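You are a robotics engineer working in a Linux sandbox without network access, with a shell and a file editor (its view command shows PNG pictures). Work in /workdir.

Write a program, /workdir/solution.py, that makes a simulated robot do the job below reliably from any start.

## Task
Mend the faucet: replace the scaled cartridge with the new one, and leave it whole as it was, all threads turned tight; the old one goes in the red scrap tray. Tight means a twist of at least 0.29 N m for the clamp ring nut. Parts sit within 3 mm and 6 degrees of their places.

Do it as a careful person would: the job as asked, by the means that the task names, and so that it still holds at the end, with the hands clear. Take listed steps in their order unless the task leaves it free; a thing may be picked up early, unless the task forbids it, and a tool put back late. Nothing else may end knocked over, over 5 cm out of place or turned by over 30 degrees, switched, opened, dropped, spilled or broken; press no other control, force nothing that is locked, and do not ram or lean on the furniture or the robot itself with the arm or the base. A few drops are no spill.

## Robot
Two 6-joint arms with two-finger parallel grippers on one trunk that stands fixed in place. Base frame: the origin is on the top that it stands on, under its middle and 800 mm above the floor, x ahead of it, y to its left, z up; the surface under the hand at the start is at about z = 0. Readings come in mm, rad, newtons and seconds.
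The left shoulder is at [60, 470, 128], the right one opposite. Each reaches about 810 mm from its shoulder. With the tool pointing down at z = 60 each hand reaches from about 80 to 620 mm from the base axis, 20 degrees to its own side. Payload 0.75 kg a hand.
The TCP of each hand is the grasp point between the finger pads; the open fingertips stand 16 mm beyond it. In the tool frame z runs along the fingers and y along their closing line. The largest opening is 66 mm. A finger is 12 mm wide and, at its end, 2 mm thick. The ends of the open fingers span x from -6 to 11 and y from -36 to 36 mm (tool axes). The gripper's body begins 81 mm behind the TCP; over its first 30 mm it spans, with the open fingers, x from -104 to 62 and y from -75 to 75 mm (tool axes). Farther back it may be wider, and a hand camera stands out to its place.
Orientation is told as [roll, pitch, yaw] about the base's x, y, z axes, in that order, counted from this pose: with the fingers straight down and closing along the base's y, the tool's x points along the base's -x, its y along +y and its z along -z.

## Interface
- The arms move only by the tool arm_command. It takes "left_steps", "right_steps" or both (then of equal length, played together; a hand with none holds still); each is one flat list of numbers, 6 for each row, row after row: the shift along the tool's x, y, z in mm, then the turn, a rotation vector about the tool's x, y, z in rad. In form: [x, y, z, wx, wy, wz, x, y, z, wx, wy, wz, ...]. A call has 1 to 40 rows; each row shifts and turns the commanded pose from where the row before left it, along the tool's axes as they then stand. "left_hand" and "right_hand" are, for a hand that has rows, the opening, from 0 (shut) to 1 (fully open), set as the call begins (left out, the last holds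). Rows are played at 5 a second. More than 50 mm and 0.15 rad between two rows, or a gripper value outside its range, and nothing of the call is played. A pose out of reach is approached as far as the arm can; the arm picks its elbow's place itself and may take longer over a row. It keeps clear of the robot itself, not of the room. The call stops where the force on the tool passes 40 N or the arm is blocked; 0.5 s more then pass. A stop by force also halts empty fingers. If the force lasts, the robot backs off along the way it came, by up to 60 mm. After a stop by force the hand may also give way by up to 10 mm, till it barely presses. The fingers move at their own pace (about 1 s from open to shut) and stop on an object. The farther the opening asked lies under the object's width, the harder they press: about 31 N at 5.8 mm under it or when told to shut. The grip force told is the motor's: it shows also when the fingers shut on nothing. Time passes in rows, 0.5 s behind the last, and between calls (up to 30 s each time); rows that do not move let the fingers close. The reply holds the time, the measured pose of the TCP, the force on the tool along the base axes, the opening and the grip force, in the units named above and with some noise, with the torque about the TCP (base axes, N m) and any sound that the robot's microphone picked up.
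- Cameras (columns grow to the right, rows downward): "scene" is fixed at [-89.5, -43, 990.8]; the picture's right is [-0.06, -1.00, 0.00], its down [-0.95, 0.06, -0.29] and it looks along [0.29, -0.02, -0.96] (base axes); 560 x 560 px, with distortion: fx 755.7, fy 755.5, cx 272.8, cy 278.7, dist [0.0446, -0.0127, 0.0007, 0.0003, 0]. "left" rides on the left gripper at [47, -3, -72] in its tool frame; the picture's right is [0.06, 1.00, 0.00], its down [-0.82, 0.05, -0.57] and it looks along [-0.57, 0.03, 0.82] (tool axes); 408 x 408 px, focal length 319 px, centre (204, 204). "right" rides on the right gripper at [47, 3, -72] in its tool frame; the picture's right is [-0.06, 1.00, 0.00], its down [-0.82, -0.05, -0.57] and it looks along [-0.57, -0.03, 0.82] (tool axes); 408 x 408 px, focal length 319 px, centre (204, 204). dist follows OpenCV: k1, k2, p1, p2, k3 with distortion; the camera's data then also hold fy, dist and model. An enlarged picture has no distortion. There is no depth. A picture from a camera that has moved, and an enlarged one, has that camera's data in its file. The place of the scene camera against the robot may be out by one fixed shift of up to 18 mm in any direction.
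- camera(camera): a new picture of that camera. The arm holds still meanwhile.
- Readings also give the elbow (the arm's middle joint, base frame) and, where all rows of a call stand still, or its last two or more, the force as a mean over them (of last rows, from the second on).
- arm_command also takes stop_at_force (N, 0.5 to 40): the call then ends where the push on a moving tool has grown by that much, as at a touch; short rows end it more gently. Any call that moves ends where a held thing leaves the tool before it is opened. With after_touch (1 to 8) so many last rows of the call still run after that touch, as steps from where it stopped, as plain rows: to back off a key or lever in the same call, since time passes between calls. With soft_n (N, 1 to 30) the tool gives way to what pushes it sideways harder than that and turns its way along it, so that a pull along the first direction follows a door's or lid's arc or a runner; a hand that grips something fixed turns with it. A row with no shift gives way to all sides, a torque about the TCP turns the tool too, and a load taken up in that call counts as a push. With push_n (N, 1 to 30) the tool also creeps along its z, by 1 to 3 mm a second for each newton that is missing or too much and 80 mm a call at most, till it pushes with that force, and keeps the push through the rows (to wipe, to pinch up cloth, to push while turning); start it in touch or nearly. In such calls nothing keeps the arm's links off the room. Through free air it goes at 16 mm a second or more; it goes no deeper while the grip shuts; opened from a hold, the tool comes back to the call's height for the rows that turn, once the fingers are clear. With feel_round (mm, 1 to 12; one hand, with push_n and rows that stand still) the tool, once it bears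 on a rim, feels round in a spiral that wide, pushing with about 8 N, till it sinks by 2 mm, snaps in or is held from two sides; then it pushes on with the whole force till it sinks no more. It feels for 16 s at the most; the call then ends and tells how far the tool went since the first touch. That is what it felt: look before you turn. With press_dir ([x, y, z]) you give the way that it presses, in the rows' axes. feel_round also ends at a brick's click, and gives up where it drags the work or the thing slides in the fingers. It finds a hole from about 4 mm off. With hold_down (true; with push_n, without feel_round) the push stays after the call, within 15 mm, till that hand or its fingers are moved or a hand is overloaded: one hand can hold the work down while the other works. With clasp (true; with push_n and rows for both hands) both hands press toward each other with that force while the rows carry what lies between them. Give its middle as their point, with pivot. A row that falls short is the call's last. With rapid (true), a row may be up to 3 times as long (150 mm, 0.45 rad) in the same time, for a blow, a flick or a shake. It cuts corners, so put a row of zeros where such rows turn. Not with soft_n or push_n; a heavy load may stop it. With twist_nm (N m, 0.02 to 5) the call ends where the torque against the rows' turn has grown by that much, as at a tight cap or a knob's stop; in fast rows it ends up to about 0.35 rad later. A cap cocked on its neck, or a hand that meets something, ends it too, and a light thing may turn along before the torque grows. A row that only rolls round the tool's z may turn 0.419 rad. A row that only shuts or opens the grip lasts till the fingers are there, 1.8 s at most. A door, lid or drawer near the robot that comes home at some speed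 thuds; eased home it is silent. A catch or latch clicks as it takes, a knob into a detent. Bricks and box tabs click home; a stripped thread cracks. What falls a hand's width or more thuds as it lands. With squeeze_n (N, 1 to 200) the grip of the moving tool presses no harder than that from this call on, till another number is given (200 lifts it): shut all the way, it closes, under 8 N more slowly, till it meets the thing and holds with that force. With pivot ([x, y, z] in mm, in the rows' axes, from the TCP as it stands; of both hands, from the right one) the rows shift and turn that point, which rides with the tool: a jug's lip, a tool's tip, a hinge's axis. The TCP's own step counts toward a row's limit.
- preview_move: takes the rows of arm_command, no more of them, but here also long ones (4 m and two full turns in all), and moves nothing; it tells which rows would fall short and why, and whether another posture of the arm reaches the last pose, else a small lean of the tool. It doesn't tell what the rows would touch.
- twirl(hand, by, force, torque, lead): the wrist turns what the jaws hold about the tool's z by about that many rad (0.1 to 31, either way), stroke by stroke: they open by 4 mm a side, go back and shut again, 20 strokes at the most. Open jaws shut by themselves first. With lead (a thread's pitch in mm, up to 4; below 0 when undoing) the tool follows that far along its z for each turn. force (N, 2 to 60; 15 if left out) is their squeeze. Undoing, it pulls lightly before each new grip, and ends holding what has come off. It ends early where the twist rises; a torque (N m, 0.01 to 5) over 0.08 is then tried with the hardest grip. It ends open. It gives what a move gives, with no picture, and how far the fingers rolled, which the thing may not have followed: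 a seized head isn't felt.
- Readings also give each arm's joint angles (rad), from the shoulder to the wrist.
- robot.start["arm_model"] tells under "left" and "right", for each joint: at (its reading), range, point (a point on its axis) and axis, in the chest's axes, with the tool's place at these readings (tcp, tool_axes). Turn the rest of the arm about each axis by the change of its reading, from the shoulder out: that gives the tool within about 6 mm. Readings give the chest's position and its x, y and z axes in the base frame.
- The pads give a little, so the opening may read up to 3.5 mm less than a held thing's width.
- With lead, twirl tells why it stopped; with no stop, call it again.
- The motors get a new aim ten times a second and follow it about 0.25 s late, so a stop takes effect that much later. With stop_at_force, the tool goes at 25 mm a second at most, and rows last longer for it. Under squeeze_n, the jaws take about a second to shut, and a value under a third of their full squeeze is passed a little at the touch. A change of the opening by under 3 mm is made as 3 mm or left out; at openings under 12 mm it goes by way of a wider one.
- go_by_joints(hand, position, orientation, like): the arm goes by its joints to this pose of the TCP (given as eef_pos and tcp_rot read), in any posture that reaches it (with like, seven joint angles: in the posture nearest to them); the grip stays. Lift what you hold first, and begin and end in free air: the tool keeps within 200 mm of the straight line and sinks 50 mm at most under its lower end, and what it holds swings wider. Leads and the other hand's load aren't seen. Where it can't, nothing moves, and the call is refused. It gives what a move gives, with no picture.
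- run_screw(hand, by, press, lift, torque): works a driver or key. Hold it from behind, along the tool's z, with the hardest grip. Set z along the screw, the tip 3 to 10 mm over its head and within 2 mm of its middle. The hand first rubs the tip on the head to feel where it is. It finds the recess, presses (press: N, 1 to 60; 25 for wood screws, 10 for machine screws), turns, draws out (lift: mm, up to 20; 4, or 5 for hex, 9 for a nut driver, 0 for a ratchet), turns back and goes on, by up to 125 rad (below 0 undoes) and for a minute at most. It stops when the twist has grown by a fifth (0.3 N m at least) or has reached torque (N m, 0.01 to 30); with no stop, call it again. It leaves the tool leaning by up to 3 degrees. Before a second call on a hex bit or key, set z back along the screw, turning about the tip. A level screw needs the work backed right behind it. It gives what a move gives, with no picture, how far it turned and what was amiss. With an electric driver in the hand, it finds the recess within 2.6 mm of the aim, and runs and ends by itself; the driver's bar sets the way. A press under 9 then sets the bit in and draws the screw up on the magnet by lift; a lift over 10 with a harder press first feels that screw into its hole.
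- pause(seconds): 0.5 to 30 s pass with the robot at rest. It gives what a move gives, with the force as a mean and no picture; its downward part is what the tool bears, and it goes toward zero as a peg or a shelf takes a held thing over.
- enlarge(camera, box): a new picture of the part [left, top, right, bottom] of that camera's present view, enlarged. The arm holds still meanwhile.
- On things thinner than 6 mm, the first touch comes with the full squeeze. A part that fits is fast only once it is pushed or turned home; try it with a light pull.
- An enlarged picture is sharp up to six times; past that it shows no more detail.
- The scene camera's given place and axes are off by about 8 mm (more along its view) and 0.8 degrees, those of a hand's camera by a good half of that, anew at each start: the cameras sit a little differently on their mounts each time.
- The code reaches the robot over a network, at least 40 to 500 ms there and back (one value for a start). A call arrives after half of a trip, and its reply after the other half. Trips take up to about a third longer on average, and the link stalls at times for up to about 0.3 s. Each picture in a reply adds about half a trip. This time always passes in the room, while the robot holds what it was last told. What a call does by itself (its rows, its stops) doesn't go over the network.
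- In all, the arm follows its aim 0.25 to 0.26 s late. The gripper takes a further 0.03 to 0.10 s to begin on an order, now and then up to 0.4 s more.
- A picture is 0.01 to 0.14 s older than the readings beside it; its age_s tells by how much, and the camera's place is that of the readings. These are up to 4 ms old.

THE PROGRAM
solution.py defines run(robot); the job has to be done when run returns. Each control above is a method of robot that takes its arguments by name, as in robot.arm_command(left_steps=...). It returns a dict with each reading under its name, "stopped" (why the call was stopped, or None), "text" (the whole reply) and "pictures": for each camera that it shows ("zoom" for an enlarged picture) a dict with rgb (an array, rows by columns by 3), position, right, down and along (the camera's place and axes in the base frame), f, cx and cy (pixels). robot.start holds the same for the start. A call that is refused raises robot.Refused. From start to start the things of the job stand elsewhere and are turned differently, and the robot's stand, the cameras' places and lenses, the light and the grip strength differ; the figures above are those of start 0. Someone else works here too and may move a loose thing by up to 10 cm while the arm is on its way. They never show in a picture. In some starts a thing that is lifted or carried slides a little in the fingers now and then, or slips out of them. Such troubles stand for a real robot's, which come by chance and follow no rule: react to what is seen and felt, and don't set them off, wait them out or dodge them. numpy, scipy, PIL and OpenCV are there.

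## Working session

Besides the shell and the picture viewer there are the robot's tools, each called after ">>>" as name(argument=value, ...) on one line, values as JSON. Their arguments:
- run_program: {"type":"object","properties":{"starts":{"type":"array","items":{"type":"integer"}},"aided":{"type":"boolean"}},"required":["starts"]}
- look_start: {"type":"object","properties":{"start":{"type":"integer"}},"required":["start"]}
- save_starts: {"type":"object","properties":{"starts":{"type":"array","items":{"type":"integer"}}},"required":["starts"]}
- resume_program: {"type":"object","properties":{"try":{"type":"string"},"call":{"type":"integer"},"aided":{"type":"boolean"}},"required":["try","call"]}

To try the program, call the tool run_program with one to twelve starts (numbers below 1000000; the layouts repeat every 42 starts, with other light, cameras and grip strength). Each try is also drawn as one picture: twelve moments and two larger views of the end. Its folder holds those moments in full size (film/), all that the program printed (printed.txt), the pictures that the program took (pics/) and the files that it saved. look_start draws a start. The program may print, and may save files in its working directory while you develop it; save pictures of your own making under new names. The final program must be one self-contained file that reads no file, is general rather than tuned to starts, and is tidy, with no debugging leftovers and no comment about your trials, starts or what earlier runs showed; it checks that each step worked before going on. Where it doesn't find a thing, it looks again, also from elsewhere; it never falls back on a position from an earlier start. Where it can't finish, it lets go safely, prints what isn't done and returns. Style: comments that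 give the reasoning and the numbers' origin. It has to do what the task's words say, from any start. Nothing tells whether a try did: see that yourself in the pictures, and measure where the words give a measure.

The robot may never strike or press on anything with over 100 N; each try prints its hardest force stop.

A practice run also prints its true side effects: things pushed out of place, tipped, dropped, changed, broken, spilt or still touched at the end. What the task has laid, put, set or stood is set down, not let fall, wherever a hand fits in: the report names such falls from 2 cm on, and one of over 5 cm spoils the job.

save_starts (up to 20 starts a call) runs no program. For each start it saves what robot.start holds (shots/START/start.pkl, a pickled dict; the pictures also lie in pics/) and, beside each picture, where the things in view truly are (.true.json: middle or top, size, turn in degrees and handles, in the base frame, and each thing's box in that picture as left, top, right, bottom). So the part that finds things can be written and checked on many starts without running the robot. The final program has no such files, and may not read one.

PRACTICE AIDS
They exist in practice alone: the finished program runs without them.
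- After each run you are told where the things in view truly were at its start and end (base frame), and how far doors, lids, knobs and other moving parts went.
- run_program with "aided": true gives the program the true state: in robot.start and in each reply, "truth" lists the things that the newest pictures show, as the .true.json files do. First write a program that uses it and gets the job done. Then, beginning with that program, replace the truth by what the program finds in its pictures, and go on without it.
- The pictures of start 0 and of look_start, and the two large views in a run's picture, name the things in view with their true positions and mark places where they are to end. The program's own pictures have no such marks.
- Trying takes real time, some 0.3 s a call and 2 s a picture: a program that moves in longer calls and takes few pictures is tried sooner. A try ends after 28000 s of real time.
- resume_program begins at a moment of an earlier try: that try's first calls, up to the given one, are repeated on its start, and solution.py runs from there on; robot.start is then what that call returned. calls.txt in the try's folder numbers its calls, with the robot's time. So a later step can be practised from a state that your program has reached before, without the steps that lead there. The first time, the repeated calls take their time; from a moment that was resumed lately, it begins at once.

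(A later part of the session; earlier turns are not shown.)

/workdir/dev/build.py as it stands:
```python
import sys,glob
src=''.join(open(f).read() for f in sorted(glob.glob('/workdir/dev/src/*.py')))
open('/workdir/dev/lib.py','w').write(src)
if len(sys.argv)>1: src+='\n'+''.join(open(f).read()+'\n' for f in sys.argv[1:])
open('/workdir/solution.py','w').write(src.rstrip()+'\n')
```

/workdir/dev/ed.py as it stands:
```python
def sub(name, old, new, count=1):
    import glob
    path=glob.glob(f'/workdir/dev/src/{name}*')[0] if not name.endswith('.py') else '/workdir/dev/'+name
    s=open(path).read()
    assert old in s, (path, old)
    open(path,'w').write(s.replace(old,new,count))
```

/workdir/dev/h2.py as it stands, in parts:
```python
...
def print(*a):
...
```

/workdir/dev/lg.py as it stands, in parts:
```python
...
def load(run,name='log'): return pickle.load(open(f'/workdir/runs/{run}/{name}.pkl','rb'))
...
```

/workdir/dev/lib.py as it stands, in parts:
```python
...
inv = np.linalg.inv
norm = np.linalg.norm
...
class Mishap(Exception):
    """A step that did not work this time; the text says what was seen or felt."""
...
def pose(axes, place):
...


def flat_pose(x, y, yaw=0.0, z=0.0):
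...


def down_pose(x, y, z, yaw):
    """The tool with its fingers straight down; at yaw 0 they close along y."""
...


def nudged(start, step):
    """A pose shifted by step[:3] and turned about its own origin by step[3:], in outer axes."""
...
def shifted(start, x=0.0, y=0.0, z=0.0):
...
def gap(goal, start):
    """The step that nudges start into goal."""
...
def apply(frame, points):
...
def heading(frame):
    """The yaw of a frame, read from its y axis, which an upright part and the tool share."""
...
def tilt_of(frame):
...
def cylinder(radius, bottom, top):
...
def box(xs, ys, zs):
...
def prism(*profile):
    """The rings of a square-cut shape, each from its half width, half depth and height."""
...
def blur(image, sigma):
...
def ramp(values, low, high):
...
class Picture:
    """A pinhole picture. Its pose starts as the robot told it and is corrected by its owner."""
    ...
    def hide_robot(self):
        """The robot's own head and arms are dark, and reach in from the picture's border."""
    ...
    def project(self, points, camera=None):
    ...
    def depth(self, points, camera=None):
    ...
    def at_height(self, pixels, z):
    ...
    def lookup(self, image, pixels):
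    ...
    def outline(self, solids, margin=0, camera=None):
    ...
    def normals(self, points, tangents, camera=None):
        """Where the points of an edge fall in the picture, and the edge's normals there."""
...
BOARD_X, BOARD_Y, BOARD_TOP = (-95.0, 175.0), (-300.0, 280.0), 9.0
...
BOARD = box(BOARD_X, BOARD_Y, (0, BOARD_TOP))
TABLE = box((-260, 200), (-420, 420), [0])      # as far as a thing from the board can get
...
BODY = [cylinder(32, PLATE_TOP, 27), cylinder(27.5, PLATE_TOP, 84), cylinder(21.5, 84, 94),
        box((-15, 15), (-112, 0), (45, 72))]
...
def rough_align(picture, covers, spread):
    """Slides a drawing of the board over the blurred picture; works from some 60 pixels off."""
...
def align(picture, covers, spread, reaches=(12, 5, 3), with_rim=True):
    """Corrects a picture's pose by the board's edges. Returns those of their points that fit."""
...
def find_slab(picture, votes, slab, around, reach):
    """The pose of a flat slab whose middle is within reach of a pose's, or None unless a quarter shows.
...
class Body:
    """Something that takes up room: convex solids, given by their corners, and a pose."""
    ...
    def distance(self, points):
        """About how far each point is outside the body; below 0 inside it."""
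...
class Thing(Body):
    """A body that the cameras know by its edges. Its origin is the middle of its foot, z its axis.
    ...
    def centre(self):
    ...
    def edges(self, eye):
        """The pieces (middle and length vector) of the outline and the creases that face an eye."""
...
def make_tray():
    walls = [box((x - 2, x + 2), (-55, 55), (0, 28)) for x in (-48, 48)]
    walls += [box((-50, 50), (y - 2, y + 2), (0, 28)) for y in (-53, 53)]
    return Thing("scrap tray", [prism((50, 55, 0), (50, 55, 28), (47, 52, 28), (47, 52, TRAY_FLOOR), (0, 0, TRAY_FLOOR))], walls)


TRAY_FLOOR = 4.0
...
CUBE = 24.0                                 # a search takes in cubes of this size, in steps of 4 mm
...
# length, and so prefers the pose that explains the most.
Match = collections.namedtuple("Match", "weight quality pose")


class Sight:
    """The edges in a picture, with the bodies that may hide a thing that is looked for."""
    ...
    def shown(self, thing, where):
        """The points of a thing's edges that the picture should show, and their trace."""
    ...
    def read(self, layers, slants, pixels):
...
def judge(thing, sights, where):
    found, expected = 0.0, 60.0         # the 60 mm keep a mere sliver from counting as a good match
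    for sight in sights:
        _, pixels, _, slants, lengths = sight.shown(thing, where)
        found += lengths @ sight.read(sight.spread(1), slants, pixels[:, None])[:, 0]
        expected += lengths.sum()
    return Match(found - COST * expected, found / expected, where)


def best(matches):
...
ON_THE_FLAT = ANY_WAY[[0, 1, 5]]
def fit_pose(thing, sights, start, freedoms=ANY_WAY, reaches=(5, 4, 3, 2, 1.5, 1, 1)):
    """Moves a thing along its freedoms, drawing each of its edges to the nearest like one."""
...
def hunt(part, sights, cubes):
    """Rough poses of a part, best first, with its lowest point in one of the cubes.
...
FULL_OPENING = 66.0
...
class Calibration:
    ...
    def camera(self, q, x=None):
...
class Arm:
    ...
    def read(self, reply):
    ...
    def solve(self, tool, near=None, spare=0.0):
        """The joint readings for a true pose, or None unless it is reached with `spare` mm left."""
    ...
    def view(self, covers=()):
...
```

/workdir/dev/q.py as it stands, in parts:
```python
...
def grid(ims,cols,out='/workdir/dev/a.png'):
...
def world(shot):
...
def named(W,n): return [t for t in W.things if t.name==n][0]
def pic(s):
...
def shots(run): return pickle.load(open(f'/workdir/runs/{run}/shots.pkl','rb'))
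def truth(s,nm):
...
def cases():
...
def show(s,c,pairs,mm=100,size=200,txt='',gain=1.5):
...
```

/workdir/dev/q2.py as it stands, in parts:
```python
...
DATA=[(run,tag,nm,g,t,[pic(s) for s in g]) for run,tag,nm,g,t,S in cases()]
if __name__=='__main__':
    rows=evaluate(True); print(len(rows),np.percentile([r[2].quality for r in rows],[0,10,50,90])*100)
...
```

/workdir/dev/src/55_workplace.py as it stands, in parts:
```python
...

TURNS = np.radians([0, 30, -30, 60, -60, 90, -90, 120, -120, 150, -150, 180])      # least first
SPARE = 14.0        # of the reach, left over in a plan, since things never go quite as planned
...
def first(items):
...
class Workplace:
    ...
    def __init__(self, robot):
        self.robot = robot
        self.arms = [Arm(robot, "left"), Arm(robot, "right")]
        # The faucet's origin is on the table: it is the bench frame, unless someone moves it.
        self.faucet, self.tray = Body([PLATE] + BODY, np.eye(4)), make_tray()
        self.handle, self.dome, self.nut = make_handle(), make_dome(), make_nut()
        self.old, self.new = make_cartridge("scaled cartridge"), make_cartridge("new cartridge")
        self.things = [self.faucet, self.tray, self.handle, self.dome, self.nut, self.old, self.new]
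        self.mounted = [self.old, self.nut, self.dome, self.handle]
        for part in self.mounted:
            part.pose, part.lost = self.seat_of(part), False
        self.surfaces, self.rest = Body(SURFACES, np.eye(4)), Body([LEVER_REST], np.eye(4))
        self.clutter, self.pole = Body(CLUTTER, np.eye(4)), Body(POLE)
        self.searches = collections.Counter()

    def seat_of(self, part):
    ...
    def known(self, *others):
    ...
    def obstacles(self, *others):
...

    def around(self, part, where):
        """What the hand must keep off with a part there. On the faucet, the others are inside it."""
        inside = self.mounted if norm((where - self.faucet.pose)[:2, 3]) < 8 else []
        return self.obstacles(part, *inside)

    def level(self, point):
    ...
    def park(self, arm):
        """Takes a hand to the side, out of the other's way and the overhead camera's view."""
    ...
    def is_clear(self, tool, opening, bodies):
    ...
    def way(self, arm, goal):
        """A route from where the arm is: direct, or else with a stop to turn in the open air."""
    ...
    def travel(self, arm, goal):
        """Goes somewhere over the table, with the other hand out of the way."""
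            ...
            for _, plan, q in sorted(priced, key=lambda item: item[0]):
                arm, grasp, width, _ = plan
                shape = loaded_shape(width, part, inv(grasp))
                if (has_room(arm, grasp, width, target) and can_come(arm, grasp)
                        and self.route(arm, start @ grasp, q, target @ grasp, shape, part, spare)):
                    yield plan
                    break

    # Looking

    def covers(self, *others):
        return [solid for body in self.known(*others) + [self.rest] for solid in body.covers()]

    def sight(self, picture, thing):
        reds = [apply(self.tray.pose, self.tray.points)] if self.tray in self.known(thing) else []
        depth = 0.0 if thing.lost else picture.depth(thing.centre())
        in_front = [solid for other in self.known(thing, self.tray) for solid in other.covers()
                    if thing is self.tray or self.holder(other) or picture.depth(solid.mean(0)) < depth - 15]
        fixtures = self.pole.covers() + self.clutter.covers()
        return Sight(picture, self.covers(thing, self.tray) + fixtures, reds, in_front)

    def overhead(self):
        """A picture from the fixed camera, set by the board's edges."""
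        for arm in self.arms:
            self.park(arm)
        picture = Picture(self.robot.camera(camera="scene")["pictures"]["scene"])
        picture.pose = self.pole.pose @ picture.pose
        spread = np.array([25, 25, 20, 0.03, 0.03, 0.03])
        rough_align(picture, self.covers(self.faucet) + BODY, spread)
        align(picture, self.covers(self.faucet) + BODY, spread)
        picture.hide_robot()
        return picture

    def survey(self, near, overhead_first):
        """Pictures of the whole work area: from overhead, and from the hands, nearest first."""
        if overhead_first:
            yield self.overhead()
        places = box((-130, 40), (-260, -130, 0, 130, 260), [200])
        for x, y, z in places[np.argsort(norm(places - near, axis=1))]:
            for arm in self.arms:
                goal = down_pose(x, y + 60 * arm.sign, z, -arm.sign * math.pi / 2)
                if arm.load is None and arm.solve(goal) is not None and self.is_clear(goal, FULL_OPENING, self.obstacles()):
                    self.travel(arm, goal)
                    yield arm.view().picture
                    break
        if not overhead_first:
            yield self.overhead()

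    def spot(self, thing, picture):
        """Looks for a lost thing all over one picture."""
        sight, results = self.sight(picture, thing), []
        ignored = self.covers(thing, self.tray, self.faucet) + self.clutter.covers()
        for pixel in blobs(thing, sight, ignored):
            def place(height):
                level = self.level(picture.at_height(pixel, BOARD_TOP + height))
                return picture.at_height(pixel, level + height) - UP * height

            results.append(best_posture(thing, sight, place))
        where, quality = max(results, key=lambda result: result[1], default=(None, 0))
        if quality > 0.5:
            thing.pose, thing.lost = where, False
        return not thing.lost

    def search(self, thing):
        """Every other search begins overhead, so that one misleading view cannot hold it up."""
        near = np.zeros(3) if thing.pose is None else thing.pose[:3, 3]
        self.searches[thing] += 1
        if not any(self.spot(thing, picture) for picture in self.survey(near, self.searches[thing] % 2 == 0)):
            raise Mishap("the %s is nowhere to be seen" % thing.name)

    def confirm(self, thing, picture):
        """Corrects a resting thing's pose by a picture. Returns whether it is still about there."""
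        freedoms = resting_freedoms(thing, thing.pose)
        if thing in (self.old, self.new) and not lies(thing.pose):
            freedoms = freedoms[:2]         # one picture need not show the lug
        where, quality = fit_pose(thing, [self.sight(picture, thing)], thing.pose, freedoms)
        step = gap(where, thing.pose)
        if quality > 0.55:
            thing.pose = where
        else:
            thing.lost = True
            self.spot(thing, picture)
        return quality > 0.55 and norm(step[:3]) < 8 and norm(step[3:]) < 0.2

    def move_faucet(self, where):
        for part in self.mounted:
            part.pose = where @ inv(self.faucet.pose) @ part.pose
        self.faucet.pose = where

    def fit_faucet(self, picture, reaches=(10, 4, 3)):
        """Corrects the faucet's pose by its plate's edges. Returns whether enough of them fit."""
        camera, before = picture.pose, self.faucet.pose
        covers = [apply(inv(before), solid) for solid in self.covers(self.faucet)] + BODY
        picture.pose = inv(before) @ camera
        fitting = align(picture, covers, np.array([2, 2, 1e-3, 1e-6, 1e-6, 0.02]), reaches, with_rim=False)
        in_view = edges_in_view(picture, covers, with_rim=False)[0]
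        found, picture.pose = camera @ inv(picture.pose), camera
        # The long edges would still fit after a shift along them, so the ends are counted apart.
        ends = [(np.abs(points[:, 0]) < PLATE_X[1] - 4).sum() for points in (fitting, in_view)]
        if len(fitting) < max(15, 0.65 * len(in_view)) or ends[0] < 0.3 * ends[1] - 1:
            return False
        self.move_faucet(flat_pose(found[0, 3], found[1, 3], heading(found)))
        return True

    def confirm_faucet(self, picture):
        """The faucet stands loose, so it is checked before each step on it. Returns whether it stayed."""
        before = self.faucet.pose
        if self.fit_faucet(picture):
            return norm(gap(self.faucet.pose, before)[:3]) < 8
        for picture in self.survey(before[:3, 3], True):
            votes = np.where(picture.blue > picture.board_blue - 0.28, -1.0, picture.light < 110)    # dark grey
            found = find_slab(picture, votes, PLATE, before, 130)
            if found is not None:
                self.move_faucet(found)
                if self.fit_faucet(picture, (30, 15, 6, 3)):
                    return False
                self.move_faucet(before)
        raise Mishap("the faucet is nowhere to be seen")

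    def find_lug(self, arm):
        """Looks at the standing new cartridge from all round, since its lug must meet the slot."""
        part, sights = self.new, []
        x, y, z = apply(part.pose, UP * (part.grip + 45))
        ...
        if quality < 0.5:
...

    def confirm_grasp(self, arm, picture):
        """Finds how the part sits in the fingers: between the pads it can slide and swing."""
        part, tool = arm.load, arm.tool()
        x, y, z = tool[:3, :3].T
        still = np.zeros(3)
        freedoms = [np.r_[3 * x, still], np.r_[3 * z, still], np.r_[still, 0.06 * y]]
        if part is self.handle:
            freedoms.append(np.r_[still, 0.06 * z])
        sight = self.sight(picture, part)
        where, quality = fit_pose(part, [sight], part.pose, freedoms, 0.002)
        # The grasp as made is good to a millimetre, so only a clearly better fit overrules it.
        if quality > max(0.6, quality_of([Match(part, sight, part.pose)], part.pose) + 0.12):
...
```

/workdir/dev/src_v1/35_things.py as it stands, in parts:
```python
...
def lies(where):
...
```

View /workdir/dev/a.png

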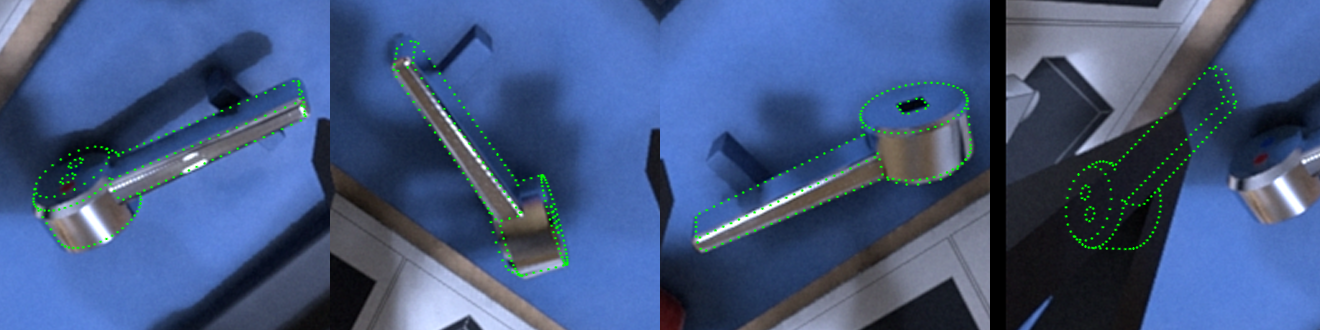

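```bash
cd /workdir/dev; python3 - <<'P'
s=open('src/55_workplace.py').read()
a=s.index('    # Looking\n'); b=s.index('    def move_faucet'); c=s.index('    def find_lug')
look='''    # Looking

    def covers(self, *others):
        return [solid for body in self.known(*others) + [self.rest] for solid in body.covers()]

    def sight(self, picture, thing):
        return Sight(picture, self.known(thing) + [self.rest, self.pole])

    def overhead(self):
        """A picture from the fixed camera, set by the board's edges."""
        for arm in self.arms:
            self.park(arm)
        picture = Picture(self.robot.camera(camera="scene")["pictures"]["scene"])
        picture.pose = self.pole.pose @ picture.pose
        spread = np.array([25, 25, 20, 0.03, 0.03, 0.03])
        rough_align(picture, self.covers(self.faucet) + BODY, spread)
        align(picture, self.covers(self.faucet) + BODY, spread)
        picture.hide_robot()
        return picture

    def look_from(self, arm, goals):
        """A free hand's picture from the first of some poses that it can get to, or None."""
        for goal in goals if arm.load is None else ():
            if (arm.solve(goal, None, SPARE) is not None
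                    and self.is_clear(shifted(goal, z=-10), FULL_OPENING, self.obstacles()) and self.way(arm, goal)):
                self.travel(arm, goal)
                return arm.view().picture
        return None

    def survey(self, near):
        """Pictures of the whole work area: from overhead, and then from the hands, nearest first."""
        yield self.overhead()
        places = box((-130, 40), (-260, -130, 0, 130, 260), [210])
        for x, y, z in places[np.argsort(norm(places - near, axis=1))]:
            for arm in self.arms:
                picture = self.look_from(arm, [down_pose(x, y + 60 * arm.sign, z, -arm.sign * math.pi / 2)])
                if picture is not None:
                    yield picture
                    break

    def look_around(self, point):
        """Pictures of a point from three or four sides. The camera stands 47 mm ahead of the TCP
        and 72 mm over it; looking back at a slope of 0.55, it sees just past the fingertips."""
        pictures = []
        for arm in sorted(self.arms, key=lambda arm: norm(apply(self.pole.pose, arm.chain.shoulder) - point)):
            for yaw in (2.2, 0.75, -0.75, -2.2) if len(pictures) < 3 else ():
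                picture = self.look_from(arm, (down_pose(*point[:2], z, yaw - arm.sign * math.pi / 2)
                                               @ pose(np.eye(3), [0.55 * (z - point[2] + 72) - 47, 0, 0])
                                               for z in (125, 160, 190, 220) if z > point[2] + 70))
                pictures += [picture] * (picture is not None)
        return pictures

    def cubes(self, near, reach):
        """Where a part may have come to rest: on the ground, or up on something."""
        steps = np.arange(-reach, reach + 1, CUBE)
        cubes = box(near[0] + steps, near[1] + steps, np.arange(11, 140, CUBE))
        cubes = cubes[((cubes > TABLE.min(0)) & (cubes < TABLE.max(0)))[:, :2].all(1)]
        return cubes[(cubes[:, 2] < CUBE) | (np.min([body.distance(cubes) for body in self.known()], 0) < 18)]

    def is_possible(self, part, where):
        """Whether a part has room there. On the faucet's axis, the parts go into one another."""
        core = apply(where, np.vstack([(solid[::3] + solid.mean(0)) / 2 for solid in part.solids]))
        return all(np.mean(body.distance(core) < -1.5) < 0.15 for body in self.around(part, where)
                   if body is not self.faucet or not self.is_over_faucet(part, where))

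    def looks_right(self, part, sights, where):
        """The cartridges have one shape, but the new one is blue and the scaled one brown."""
        body = apply(where, cylinder(9, 30, 40))
        blues = [np.median(sight.picture.lookup(sight.picture.blue, sight.picture.project(body))) for sight in sights]
        return part not in (self.old, self.new) or (np.median(blues) > 0.3) == (part is self.new)

    def candidates(self, part, sights, cubes):
        rough = itertools.islice((where for where in hunt(part, sights, cubes) if self.is_possible(part, where)), 40)
        matches = sorted((fit_pose(part, sights, where) for where in rough), key=lambda match: -match.weight)
        return [match for match in matches if self.is_possible(part, match.pose)]

    def identify(self, part, sights, near, reach):
        """The best match for a part within reach of a point."""
        matches = self.candidates(part, sights, self.cubes(near, reach))[:6]
        if part in (self.old, self.new):        # the hunt passes over the lug
            spins = [flat_pose(0, 0, yaw) for yaw in np.radians(range(0, 360, 10))]
            matches = [fit_pose(part, sights, best(judge(part, sights, match.pose @ spin) for spin in spins).pose)
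                       for match in matches]
        return best(match for match in matches if self.looks_right(part, sights, match.pose))

    def inspect(self, part, near, reach):
        """Looks for a part from all round a point, and once more round the part if it lies aside."""
        sights, aim = [], near
        for _ in range(2):
            sights += [self.sight(picture, part) for picture in self.look_around(aim)]
            match = self.identify(part, sights, near, reach)
            if match.quality < FAIR or norm(apply(match.pose, part.middle) - aim) < 35:
                break
            aim = apply(match.pose, part.middle)
        return match

    def spot(self, part, picture):
        """The places in one picture that look most like a lost part."""
        picture.hidden |= picture.outline(self.covers() + self.clutter.covers() + self.pole.covers(), 2)
        cubes = self.cubes(np.zeros(3), 420)
        matches = self.candidates(part, [Sight(picture, [])], cubes[cubes[:, 2] < CUBE])
        return [apply(match.pose, part.middle) for match in matches[:8] if match.quality > FAIR]

    def hints(self, part):
        """Where to look for a lost part, and how far round: first where it was last seen."""
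        near, tried = np.zeros(3), []
        if part.pose is not None:
            near = np.minimum(part.centre(), [np.inf, np.inf, 50])
            tried.append(near)
            yield near, 72
        for picture in self.survey(near):
            for place in self.spot(part, picture):
                if all(norm((place - other)[:2]) > 40 for other in tried):
                    tried.append(place)
                    yield place, 24

    def search(self, part):
        """Finds a part in whatever way it lies. A faint match is taken only if there is no good one."""
        part.lost, matches = True, [best([])]
        for near, reach in self.hints(part):
            matches.append(self.inspect(part, near, reach))
            if matches[-1].quality > GOOD:
                break
        _, quality, where = max(matches, key=lambda match: match.quality)
        if quality < FAIR:
            raise Mishap("the %s is nowhere to be seen" % part.name)
        level = self.level(where[:3, 3])
        if tilt_of(where) < 0.06 and abs(where[2, 3] - level) < 2.5:        # it stands flat
            where = flat_pose(where[0, 3], where[1, 3], heading(where), level)
        part.pose, part.lost = where, False

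    def search_tray(self):
        for picture in self.survey(np.zeros(3) if self.tray.pose is None else self.tray.centre()):
            found = find_slab(picture, np.where(picture.warm > 0.55, 1.0, -1.0), self.tray.corners, flat_pose(40, 0), 340)
            if found is not None:
                self.tray.pose = fit_pose(self.tray, [self.sight(picture, self.tray)], shifted(found, z=BOARD_TOP),
                                          2 * ON_THE_FLAT, (12, 12, 8, 6)).pose
                self.confirm(self.tray, picture)
                if not self.tray.lost:
                    return
        raise Mishap("the scrap tray is nowhere to be seen")

    def confirm(self, thing, picture):
        """Corrects a resting thing's pose by a picture. Returns whether it is still there."""
        match = fit_pose(thing, [self.sight(picture, thing)], thing.pose, ON_THE_FLAT)
        thing.lost = match.quality < FAIR
        if not thing.lost:
            thing.pose = match.pose
        return not thing.lost

'''
grasp='''    def confirm_grasp(self, arm, picture):
        """Finds how the part sits in the fingers: between the pads it can slide and swing."""
        part, tool, sights = arm.load, arm.tool(), [Sight(picture, [])]
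        x, y, z = tool[:3, :3].T
        freedoms = np.array([np.r_[2 * x, 0, 0, 0], np.r_[2 * z, 0, 0, 0], np.r_[0, 0, 0, 0.03 * y]])
        kept = fit_pose(part, sights, part.pose, freedoms / 2, (1.5, 1, 1))
        moved = best(fit_pose(part, sights, shifted(part.pose, z=-drop), freedoms) for drop in range(0, 25, 4))
        # The grasp as made is good to a millimetre, so only a clearly better fit overrules it.
        if moved.quality > max(FAIR, kept.quality + 0.1):
            part.pose, arm.grasp = moved.pose, inv(tool) @ moved.pose
'''
s=s[:a]+look+s[b:c]+grasp
s=s.replace('self.survey(before[:3, 3], True)','self.survey(before[:3, 3])')
s=s.replace('''    def around(self, part, where):
        """What the hand must keep off with a part there. On the faucet, the others are inside it."""
        inside = self.mounted if norm((where - self.faucet.pose)[:2, 3]) < 8 else []
        return self.obstacles(part, *inside)
''','''    def is_over_faucet(self, part, where):
        return norm((where - self.faucet.pose)[:2, 3]) < 12 and where[2, 3] > part.seat - 5 and tilt_of(where) < 0.6

    def around(self, part, where):
        """What the hand must keep off with a part there. On the faucet, the others are inside it."""
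        return self.obstacles(part, *self.mounted * bool(self.is_over_faucet(part, where)))
''')
s=s.replace("        self.searches = collections.Counter()\n","")
open('src/55_workplace.py','w').write(s)
from ed import sub
sub('37','''Match = collections.namedtuple("Match", "weight quality pose")
''','''Match = collections.namedtuple("Match", "weight quality pose")
FAIR, GOOD = 0.28, 0.38
''')
P
python3 build.py; cat > q3.py <<'P'
from q import *
rows=collections.defaultdict(list); rng=np.random.default_rng(0)
for r in sorted(glob.glob('/workdir/runs/030_start*'))+sorted(glob.glob('/workdir/runs/031_start*')):
    for s in shots(r.split('/')[-1]):
        kind,_,nm=s['tag'].partition(' ')
        if kind!=sys.argv[1]: continue
        W=world(s); th=named(W,nm); p=pic(s); t=truth(s,nm); tag=f"{r[-12:].split('start')[1]}:{s['n']}"
        if kind=='confirm' and t:
            sg=[W.sight(p,th)]; m=fit_pose(th,sg,th.pose,ON_THE_FLAT)
            d=apply(m.pose,th.middle)-t['c']; ok=norm(d[:2])<5 and abs(tilt_of(m.pose)*57.3-t['tilt'])<8
            off=[fit_pose(th,sg,nudged(m.pose,np.r_[k*math.cos(a),k*math.sin(a),0,0,0,rng.normal(0,.3)]),ON_THE_FLAT) for k in (8,14,25,40) for a in rng.uniform(0,6.3,3)]
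            fq=max([o.quality for o in off if norm(gap(o.pose,m.pose)[:3])>3]+[0])
            rows[nm+('' if p.size<500 else ' OH')].append((ok,m.quality,fq,tag))
        if kind=='grasp':
            tool=s['tool']; sights=[Sight(p,[])]; x,y,z=tool[:3,:3].T
            fr=np.array([np.r_[2*x,0,0,0],np.r_[2*z,0,0,0],np.r_[0,0,0,0.03*y]])
            kept=fit_pose(th,sights,th.pose,fr/2,(1.5,1,1)); moved=best(fit_pose(th,sights,shifted(th.pose,z=-d),fr) for d in range(0,25,4))
            st=gap(moved.pose,th.pose); rows[nm].append((kept.quality,moved.quality,st@np.r_[x,0,0,0],st@np.r_[z,0,0,0],57.3*st[3:]@y,tag))
for nm,R in rows.items():
    if sys.argv[1]=='confirm':
        g=[r for r in R if r[0]]
        print(nm,len(g),'q',100*np.percentile([r[1] for r in g],[0,10,50,100]) if g else '','false',100*np.percentile([r[2] for r in g],[50,90,100]) if g else '','low',[r[3] for r in g if r[1]<0.3],'wrong',[(r[3],round(float(r[1]),2)) for r in R if not r[0]])
    else:
        A=np.array([r[:5] for r in R]); print(nm,len(R),'kept',100*np.percentile(A[:,0],[0,10,50]),'med step',np.median(A[:,2:],0),'sd',1.5*np.median(np.abs(A[:,2:]-np.median(A[:,2:],0)),0))
        print('   ',[(r[5],*[round(float(v),2 if i<2 else 1) for i,v in enumerate(r[:5])]) for r in R if r[1]>r[0]+0.06 or r[0]<0.25])
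P
export OMP_NUM_THREADS=1; python3 q3.py confirm > o1.txt & python3 q3.py grasp; wait; cat o1.txt
```

```text
new cartridge 33 kept [ 7.9 27.1 43.8] med step [ 0.2 -1.2 -0.1] sd [0.8 0.7 0.5]
    [('42:286', 0.19, 0.46, 0.2, 15.5, 1.5), ('118:258', 0.08, 0.12, 3.1, -3.9, 0.7), ('89:269', 0.39, 0.48, 1.6, -1.8, -0.3), ('92:235', 0.2, 0.48, -2.0, 11.1, -1.0)]
clamp ring nut 24 kept [28.9 38.  45.4] med step [ 0.3 -1.2 -0.1] sd [1.3 0.9 0.2]
    []
dome cover 28 kept [18.3 23.  37.5] med step [-0.2 -1.6 -0.3] sd [0.3 0.5 0.2]
    [('119:350', 0.2, 0.37, -0.4, -2.0, -0.6), ('119:352', 0.3, 0.38, -0.4, -2.2, -0.6), ('119:413', 0.23, 0.37, -0.9, -1.9, -0.3), ('119:415', 0.24, 0.38, -0.8, -2.3, -0.4), ('52:344', 0.18, 0.33, -0.2, -2.3, -0.9), ('52:346', 0.23, 0.34, -0.1, -2.8, -1.0)]
handle 25 kept [24.  33.5 40.9] med step [-0.5 -0.  -0.6] sd [1.1 0.9 0.7]
    [('76:430', 0.24, 0.26, 0.8, 2.9, 1.3)]
scaled cartridge 11 kept [12.4 15.8 39.8] med step [-0.2 -0.5 -0.2] sd [0.8 0.3 0.1]
    [('85:196', 0.12, 0.12, -0.7, 1.8, 1.1), ('92:208', 0.16, 0.34, 1.9, 5.8, -0.3)]
handle 18 q [35.3 38.3 45.2 49.1] false [17.6 22.6 23.3] low [] wrong [('76:421', 0.14), ('76:423', 0.22)]
dome cover 20 q [30.1 35.  42.2 51.5] false [11.  13.6 15.7] low [] wrong []
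clamp ring nut 20 q [42.7 46.1 52.1 57.6] false [ 8.  11.  15.3] low [] wrong [('52:216', 0.02), ('75:255', 0.03)]
scrap tray 11 q [18.8 22.8 26.1 46.5] false [15.2 22.8 40. ] low ['119:170', '42:254', '52:162', '53:159', '57:176', '68:176', '70:227', '80:184', '82:211'] wrong []
scaled cartridge 11 q [42.2 43.  47.8 50.7] false [11.  16.1 16.9] low [] wrong []
new cartridge 135 q [28.8 39.9 45.8 54.6] false [10.4 21.8 27.3] low ['70:63'] wrong [('70:44', 0.29), ('70:60', 0.21)]
scrap tray OH 5 q [40.2 41.  42.4 46.5] false [30.7 37.6 40.8] low [] wrong []
scaled cartridge OH 6 q [28.6 31.8 36.  39.9] false [13.1 17.7 19.5] low ['80:431'] wrong []
```

```bash
cd /workdir/dev; cat > q4.py <<'P'
from q import *
ims=[]
for run,n in (('030_start119',170),('030_start52',162),('030_start80',184),('031_start118',258)):
    s=[s for s in shots(run) if s['n']==n][0]; W=world(s); th=named(W,s['tag'].split(' ',1)[1]); p=pic(s)
    m=fit_pose(th,[W.sight(p,th)],th.pose,ON_THE_FLAT); ims.append(show(s,None,[(th,m.pose)],size=408,txt=f'{run} {m.quality:.2f}'))
grid(ims,4)
P
python3 q4.py
```

```text
(no output)
```

View /workdir/dev/a.png

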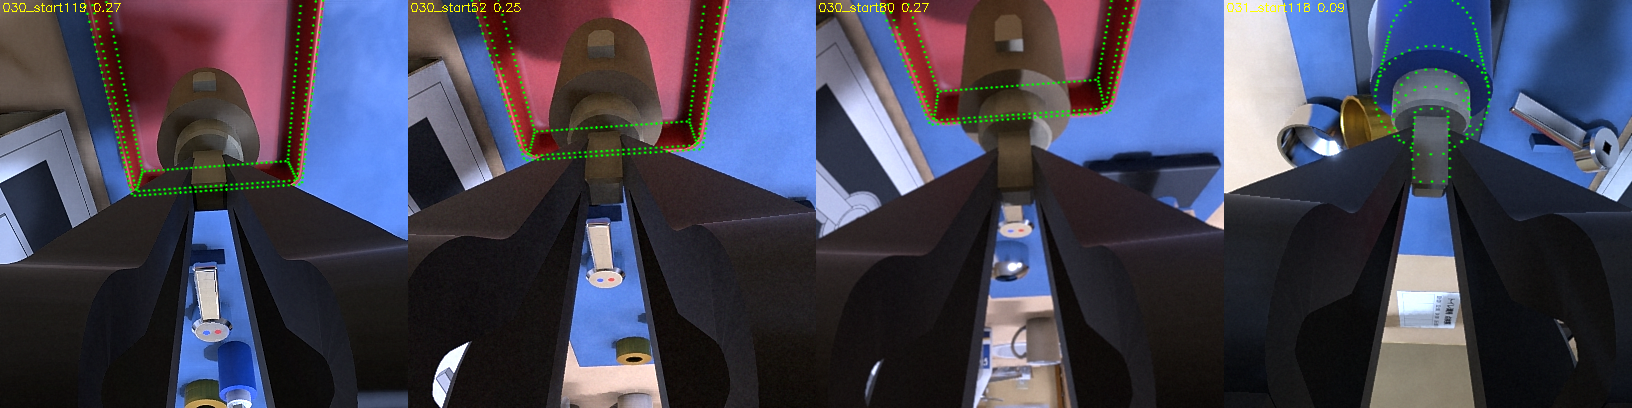

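```bash
cd /workdir/dev; python3 - <<'P'
from ed import sub
sub('37','''        found += lengths @ sight.read(sight.spread(1), slants, pixels[:, None])[:, 0]
''','''        layers = sight.spread(0.6 * sight.picture.f / max(sight.picture.depth(apply(where, thing.middle)), 60))
        found += lengths @ sight.read(layers, slants, pixels[:, None])[:, 0]
''')
sub('55','''        kept = fit_pose(part, sights, part.pose, freedoms / 2, (1.5, 1, 1))
        moved = best(fit_pose(part, sights, shifted(part.pose, z=-drop), freedoms) for drop in range(0, 25, 4))
        # The grasp as made is good to a millimetre, so only a clearly better fit overrules it.
        if moved.quality > max(FAIR, kept.quality + 0.1):
            part.pose, arm.grasp = moved.pose, inv(tool) @ moved.pose
''','''        match = best(fit_pose(part, sights, shifted(part.pose, z=rise), freedoms) for rise in range(8, -25, -4))
        if match.quality > FAIR:
            part.pose, arm.grasp = match.pose, inv(tool) @ match.pose
''')
P
python3 build.py; cat > q5.py <<'P'
from q import *
D=[]
for r in sorted(glob.glob('/workdir/runs/030_start*')):
    for s in shots(r.split('/')[-1]):
        if s['tag']=='confirm scrap tray':
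            W=world(s); bodies=[Body(b.solids,b.pose) for b in W.known(W.tray)]; D.append([Sight(pic(s),bodies),W.tray.pose])
walls=W.tray.solids
def mk(x,y,h,w,f,b,i): return Thing('t',[prism((x-b,y-b,0),(x,y,h),(x-w,y-w,h),(x-i,y-i,f),(0,0,f))],walls)
G=dict(x=50,y=55,h=28,w=3,f=4,b=0,i=3)
def tot(refit=False,**o):
    th=mk(**{**G,**o}); q=[]
    for d in D:
        m=fit_pose(th,[d[0]],d[1],ON_THE_FLAT,(3,2,1.5) if refit else (1.5,))
        if refit: d[1]=m.pose
        q.append(m.quality)
    return np.array(q)
print(tot(True)*100)
for step in (1,0.6,0.3):
    for k in G:
        vs=G[k]+step*np.arange(-3,4); qs=np.array([tot(**{k:v}).mean() for v in vs]); w=np.maximum(qs-qs.max()+0.3*np.ptp(qs),1e-9); G[k]=round(float(vs@w/w.sum()),1)
    print(G,(tot(True)*100).round())
P
export OMP_NUM_THREADS=1; python3 q5.py > o1.txt &
cat > q6.py <<'P'
"""single picture spotting"""
from q import *
good=pickle.load(open('good.pkl','rb')); 
for k,(run,tag,nm,g,t,S) in enumerate(cases()):
    if k%int(sys.argv[2])!=int(sys.argv[1]): continue
    out=[]
    for s in [s for s in S if s['tag']==('survey '+nm if tag[0]=='l' else 'overhead faucet')][:2]:
        W=world(s); th=named(W,nm); th.lost=True
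        for (r2,t2),w in good.items():
            o=named(W,t2.split(' ',1)[1])
            if r2==run and o.lost and o is not th and w is not None and t2[0]=='l' and [x['n'] for x in S if x['tag']==t2][0]<s['n']: o.pose,o.lost=w,False
        p=pic(s); t0=time.time()
        p.hidden |= p.outline(W.covers() + W.clutter.covers() + W.pole.covers(), 2); cubes = W.cubes(np.zeros(3), 420)
        px=p.project(t['c']); vis=p.inside(px,8) and not p.lookup(p.hidden,px)
        ms=W.candidates(th,[Sight(p,[])],cubes[cubes[:,2]<CUBE]); ok=[norm((apply(m.pose,th.middle)-t['c'])[:2])<22 for m in ms]
        G=best(m for m,o in zip(ms,ok) if o); B=best(m for m,o in zip(ms,ok) if not o)
        out.append(f"{'V' if vis else '-'} w{G.weight:.0f} q{G.quality:.2f} / w{B.weight:.0f} q{B.quality:.2f} {'' if B.pose is None or B.quality<.28 else apply(B.pose,th.middle).round()} {time.time()-t0:.0f}s")
    print(run,tag[:10],t['c'].round(),' | '.join(out),flush=True)
P
timeout 560 python3 q6.py 0 3 > o2.txt; wait; cat o1.txt o2.txt
```

```text
[25.9 42.  22.6 24.1 45.4 17.2 19.7 25.8 46.5 26.4 27.3 40.2 46.5 27.  42.6 18.3 42.3]
{'x': 50.3, 'y': 55.0, 'h': 28.6, 'w': 2.2, 'f': 3.9, 'b': 2.3, 'i': 2.7} [41. 51. 35. 33. 49. 19. 35. 33. 50. 39. 39. 42. 57. 34. 45. 27. 43.]
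{'x': 50.1, 'y': 54.9, 'h': 28.6, 'w': 1.6, 'f': 3.3, 'b': 3.2, 'i': 2.5} [35. 55. 29. 28. 49. 24. 31. 30. 53. 31. 30. 46. 50. 33. 47. 31. 47.]
{'x': 49.7, 'y': 54.8, 'h': 28.7, 'w': 1.9, 'f': 2.9, 'b': 3.0, 'i': 2.5} [38. 54. 35. 38. 49. 31. 35. 36. 52. 40. 39. 46. 54. 25. 47. 40. 47.]
104 stand new  [-69. 233.  46.] V w109 q0.44 / w22 q0.28  6s
104 look scale [ 32. -76.  60.] V w46 q0.37 / w45 q0.36 [ 49. -96.  40.] 6s | - w0 q0.00 / w14 q0.26  4s
114 look handl [ 98. -64.  23.] V w110 q0.42 / w70 q0.48 [171. 148.  35.] 55s | V w104 q0.42 / w60 q0.38 [161.  51.  50.] 27s
114 look scale [  7. -15. 131.] - w0 q0.00 / w19 q0.27  7s | - w0 q0.00 / w20 q0.32 [-106. -370.   50.] 4s
118 look handl [116. -84.  25.] V w97 q0.42 / w67 q0.48 [171.  23.  44.] 65s | V w85 q0.41 / w49 q0.34 [-78.  56.  27.] 41s
118 look scale [ 0. -1. 98.] - w0 q0.00 / w15 q0.26  12s | - w0 q0.00 / w12 q0.24  6s
120 look handl [122. -73.  32.] V w46 q0.31 / w64 q0.45 [ 172. -213.   35.] 68s | V w11 q0.24 / w54 q0.36 [168.  38.  37.] 40s
120 look scale [103. -63.  37.] V w33 q0.33 / w27 q0.29 [ 78. -65.  23.] 8s | V w55 q0.38 / w37 q0.31 [ 74. -70.  31.] 6s
85 look handl [ 186. -138.   18.] - w0 q0.00 / w92 q0.38 [-110. -261.   42.] 73s | - w0 q0.00 / w56 q0.37 [165.  42.  44.] 29s
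85 look new c [ -2.  13. 131.] V w0 q0.00 / w19 q0.31 [ 54. -41.  53.] 6s | - w0 q0.00 / w27 q0.28 [125.  -9.  19.] 4s
86 look dome  [138.  36.  27.] V w93 q0.36 / w100 q0.45 [  49. -230.   46.] 6s | V w126 q0.43 / w98 q0.53 [ 182. -202.   34.] 4s
86 look new c [13. 93. 46.] V w75 q0.37 / w4 q0.22  12s | V w87 q0.49 / w16 q0.28  7s
88 look dome  [ 28. 161.  27.] V w100 q0.42 / w91 q0.37 [ 15. 143.  39.] 6s | - w0 q0.00 / w110 q0.56 [178.  54.  42.] 4s
88 look new c [  0.   0. 106.] - w0 q0.00 / w13 q0.24  7s | - w0 q0.00 / w23 q0.30 [60. -1. 25.] 3s
89 look dome  [ 24. 140.  27.] V w95 q0.33 / w88 q0.46 [ 122. -310.   48.] 4s | - w0 q0.00 / w110 q0.57 [172.  78.  55.] 2s
89 look new c [-40. 100.  25.] V w45 q0.33 / w32 q0.34 [-29.  74.  20.] 6s | - w7 q0.23 / w30 q0.35 [-29.  73.  24.] 4s
92 look dome  [62. 77. 30.] V w117 q0.42 / w76 q0.39 [-135.  -44.   49.] 4s | V w174 q0.53 / w109 q0.56 [182.  42.  34.] 3s
92 look new c [-14.  93.  46.] V w77 q0.38 / w25 q0.28 [-35. 103.  56.] 6s | V w82 q0.48 / w19 q0.32 [ 67. 121.  61.] 6s
93 look dome  [ 47. 130.  27.] V w0 q0.00 / w126 q0.38 [-2. 97. 18.] 5s | - w0 q0.00 / w97 q0.52 [ 181. -226.   34.] 2s
```

```bash
cd /workdir/dev; python3 - <<'P'
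from ed import sub
sub('35','''    return Thing("scrap tray", [prism((50, 55, 0), (50, 55, 28), (47, 52, 28), (47, 52, TRAY_FLOOR), (0, 0, TRAY_FLOOR))], walls)
''','''    shell = prism((47, 52, 0), (49.8, 54.8, 28.6), (47.9, 52.9, 28.6), (47.3, 52.3, 3), (0, 0, 3))
    return Thing("scrap tray", [shell], walls)
''')
sub('37','''        _, pixels, _, slants, lengths = sight.shown(thing, where)
        layers = sight.spread(0.6 * sight.picture.f / max(sight.picture.depth(apply(where, thing.middle)), 60))
        found += lengths @ sight.read(layers, slants, pixels[:, None])[:, 0]
''','''        _, pixels, normals, slants, lengths = sight.shown(thing, where)
        scale = sight.picture.f / max(sight.picture.depth(apply(where, thing.middle)), 60)      # pixels per mm
        # Edges that fall on one another, as those of a ring seen edge-on do, count once.
        apart = pixels[:, None] - pixels
        across, alike = np.abs((apart * normals).sum(2)) < max(1.5, 0.7 * scale), np.abs(normals @ normals.T) > 0.9
        shares = ramp(norm(apart, axis=2) / scale, 4, 2) * across * alike
        lengths = lengths / np.maximum(shares @ lengths / 6, 1)
        found += lengths @ sight.read(sight.spread(0.6 * scale), slants, pixels[:, None])[:, 0]
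''')
s=open('src/55_workplace.py').read()
a=s.index('    def spot(self, part, picture)'); b=s.index('    def hints(')
s=s[:a]+'''    def spot(self, picture):
        """Places where a picture shows edges on what should be bare ground, the busiest first."""
        unknown = picture.outline([TABLE]) > picture.outline(self.covers() + self.clutter.covers() + self.pole.covers(), 3)
        rim = cv2.morphologyEx(picture.outline([BOARD]), cv2.MORPH_GRADIENT, np.ones((13, 13), np.uint8))
        edges = Sight(picture, []).lines.max(0) ** 2 * (unknown > rim)
        size = 18 * picture.f / picture.pose[2, 3]
        busy = blur(edges.astype(np.float32), size) * size
        peaks = np.argwhere((busy > BUSY) & (busy == cv2.dilate(busy, np.ones((int(3 * size),) * 2, np.uint8))))
        return picture.at_height(peaks[np.argsort(-busy[tuple(peaks.T)]), ::-1], 30)

'''+s[b:]
s=s.replace('self.spot(part, picture)','self.spot(picture)').replace('yield place, 24','yield place, 48')
s=s.replace('TURNS = np','BUSY = 0.25\nTURNS = np')
s=s.replace('''    def candidates(self, part, sights, cubes):
        rough = itertools.islice((where for where in hunt(part, sights, cubes) if self.is_possible(part, where)), 40)
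        matches = sorted((fit_pose(part, sights, where) for where in rough), key=lambda match: -match.weight)
        return [match for match in matches if self.is_possible(part, match.pose)]

''','').replace('''        matches = self.candidates(part, sights, self.cubes(near, reach))[:6]
''','''        rough = (where for where in hunt(part, sights, self.cubes(near, reach)) if self.is_possible(part, where))
        matches = [fit_pose(part, sights, where) for where in itertools.islice(rough, 40)]
        matches = sorted((match for match in matches if self.is_possible(part, match.pose)), key=lambda match: -match.weight)[:6]
''')
open('src/55_workplace.py','w').write(s)
P
python3 build.py; cat > q6.py <<'P'
"""single picture spotting"""
from q import *
good=pickle.load(open('good.pkl','rb')); ims=[]; lines=[]
def prior(W,run,S,s,th):
    for (r2,t2),w in good.items():
        o=named(W,t2.split(' ',1)[1])
        if r2==run and o.lost and o is not th and w is not None and t2[0]=='l' and [x['n'] for x in S if x['tag']==t2][0]<s['n']: o.pose,o.lost=w,False
if __name__=='__main__':
  for k,(run,tag,nm,g,t,S) in enumerate(cases()):
    out=[]
    for s in [s for s in S if s['tag']==('survey '+nm if tag[0]=='l' else 'overhead faucet')][:3]:
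        W=world(s); th=named(W,nm); th.lost=True; prior(W,run,S,s,th)
        if W.tray.lost: W.tray.pose,W.tray.lost=flat_pose(100,-230,0,9),False
        p=pic(s); px=p.project(t['c']); vis=p.inside(px,8) and not p.lookup(p.hidden,px)
        pl=W.spot(p); d=norm((pl-t['c'])[:,:2],axis=1); i=np.flatnonzero(d<50)
        out.append(f"{i[0] if len(i) else 'X' if vis else '-'}/{len(pl)}")
        if len(pl)>4 and len(ims)<8 and k%3==0:
            im=show(s,None,[],size=400,txt=f"{run} {tag}")
            for j,q in enumerate(p.project(pl)*400/p.size): cv2.putText(im,str(j),tuple(q.astype(int)),0,0.5,(0,255,0))
            ims.append(im)
    if t['c'][2]<80: lines.append(f"{run}{tag[0]}{nm[:2]} "+','.join(out))
  print(' | '.join(lines)); grid(ims,4)
P
export OMP_NUM_THREADS=1; python3 q6.py & python3 q2.py > o1.txt; wait; cat o1.txt
```

```text
104sne 0/4 | 104lha 1/4,0/2,0/4 | 104lcl X/4,X/4,0/2 | 104lsc X/5,3/4,0/4 | 104lne 1/5,0/2,1/4 | 114sne 0/4 | 114lha 0/4,0/3,0/3 | 114lcl 1/5,-/3,-/3 | 114lne 4/5,0/4,0/1 | 118sne 0/7 | 118lha 0/8,0/4,0/2 | 118ldo 1/6,-/3,0/4 | 118lcl 2/7,X/3,3/4 | 118lne 0/9,0/4,0/5 | 120sne 0/4 | 120lha 0/3,0/3,0/5 | 120ldo 0/5,0/3,0/3 | 120lcl 0/4,0/2,0/2 | 120lsc 0/3,0/3,0/3 | 85sne 0/4 | 85lha X/3,-/3,X/3 | 85ldo 0/4,0/2,0/1 | 85lsc 0/4,0/3,0/3 | 86sne 0/8 | 86lha 0/9,0/2,0/3 | 86ldo 0/8,0/2,0/4 | 86lcl 0/12,0/1,0/4 | 86lne 0/8,0/5,0/3 | 88sne 0/5 | 88lha 0/5,0/1,0/2 | 88ldo 0/5,-/2,0/3 | 88lcl 0/4,0/2,0/3 | 88lsc 1/4,0/4,0/2 | 89sne 0/8 | 89lha 0/6,0/1,0/2 | 89ldo 0/8,-/1,0/3 | 89lcl 0/10,-/1,0/4 | 89lne 0/9,0/2,1/3 | 92sne 0/3 | 92lha 0/4,0/1,0/2 | 92ldo 0/3,0/2,0/2 | 92lcl 0/4,0/1,0/3 | 92lsc 2/4,-/2,0/3 | 92lne 0/3,0/4,0/3 | 93sne 0/4 | 93lha 0/3,0/1,0/4 | 93ldo X/2,-/3,X/5 | 93lcl 0/4,-/2,0/5 | 93lsc X/3,3/6,0/3 | 93lne X/4,1/4,-/2 | 95sne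 0/5 | 95lha 0/6,0/3,0/2 | 95ldo 0/6,-/3,0/4 | 95lcl 0/5,0/5,0/3 | 95lsc 0/5,0/3,-/5 | 95lne 0/6,0/1,0/3 | 96sne 0/5 | 96lha 0/5,0/3,0/3 | 96ldo 0/6,-/4,-/3
120 hand w148 q0.32 [123. -72.  33.] t91 | w24 q0.22 [126. -75.  32.] t70 | w83 q0.33 [170.  -7.  19.] t53
 85 scal - | w-55 q0.16 [ 99. -11.  28.] t97 | w20 q0.33 [ 9.  0. 34.] t164
 88 hand w382 q0.44 [ 95. -59.  19.] t175 | w248 q0.33 [ 95. -57.  16.] t15 | w65 q0.27 [ 45. -28.  18.] t85
 95 scal w211 q0.42 [103.   9.  28.] t89 | w-7 q0.19 [102.  12.  33.] t98 | w177 q0.41 [90. 68. 48.] t0
 95 new  w236 q0.43 [75. 59. 47.] t1 | w-49 q0.15 [72. 55. 51.] t21 | w217 q0.45 [102.  10.  26.] t89
 96 dome w272 q0.36 [-68. 305.  22.] t178 | w76 q0.26 [-68. 304.  32.] t5 | w-68 q0.07 [ -4. 276.  40.] t60
67 [ 0.  42.  48.5 52.7]
```

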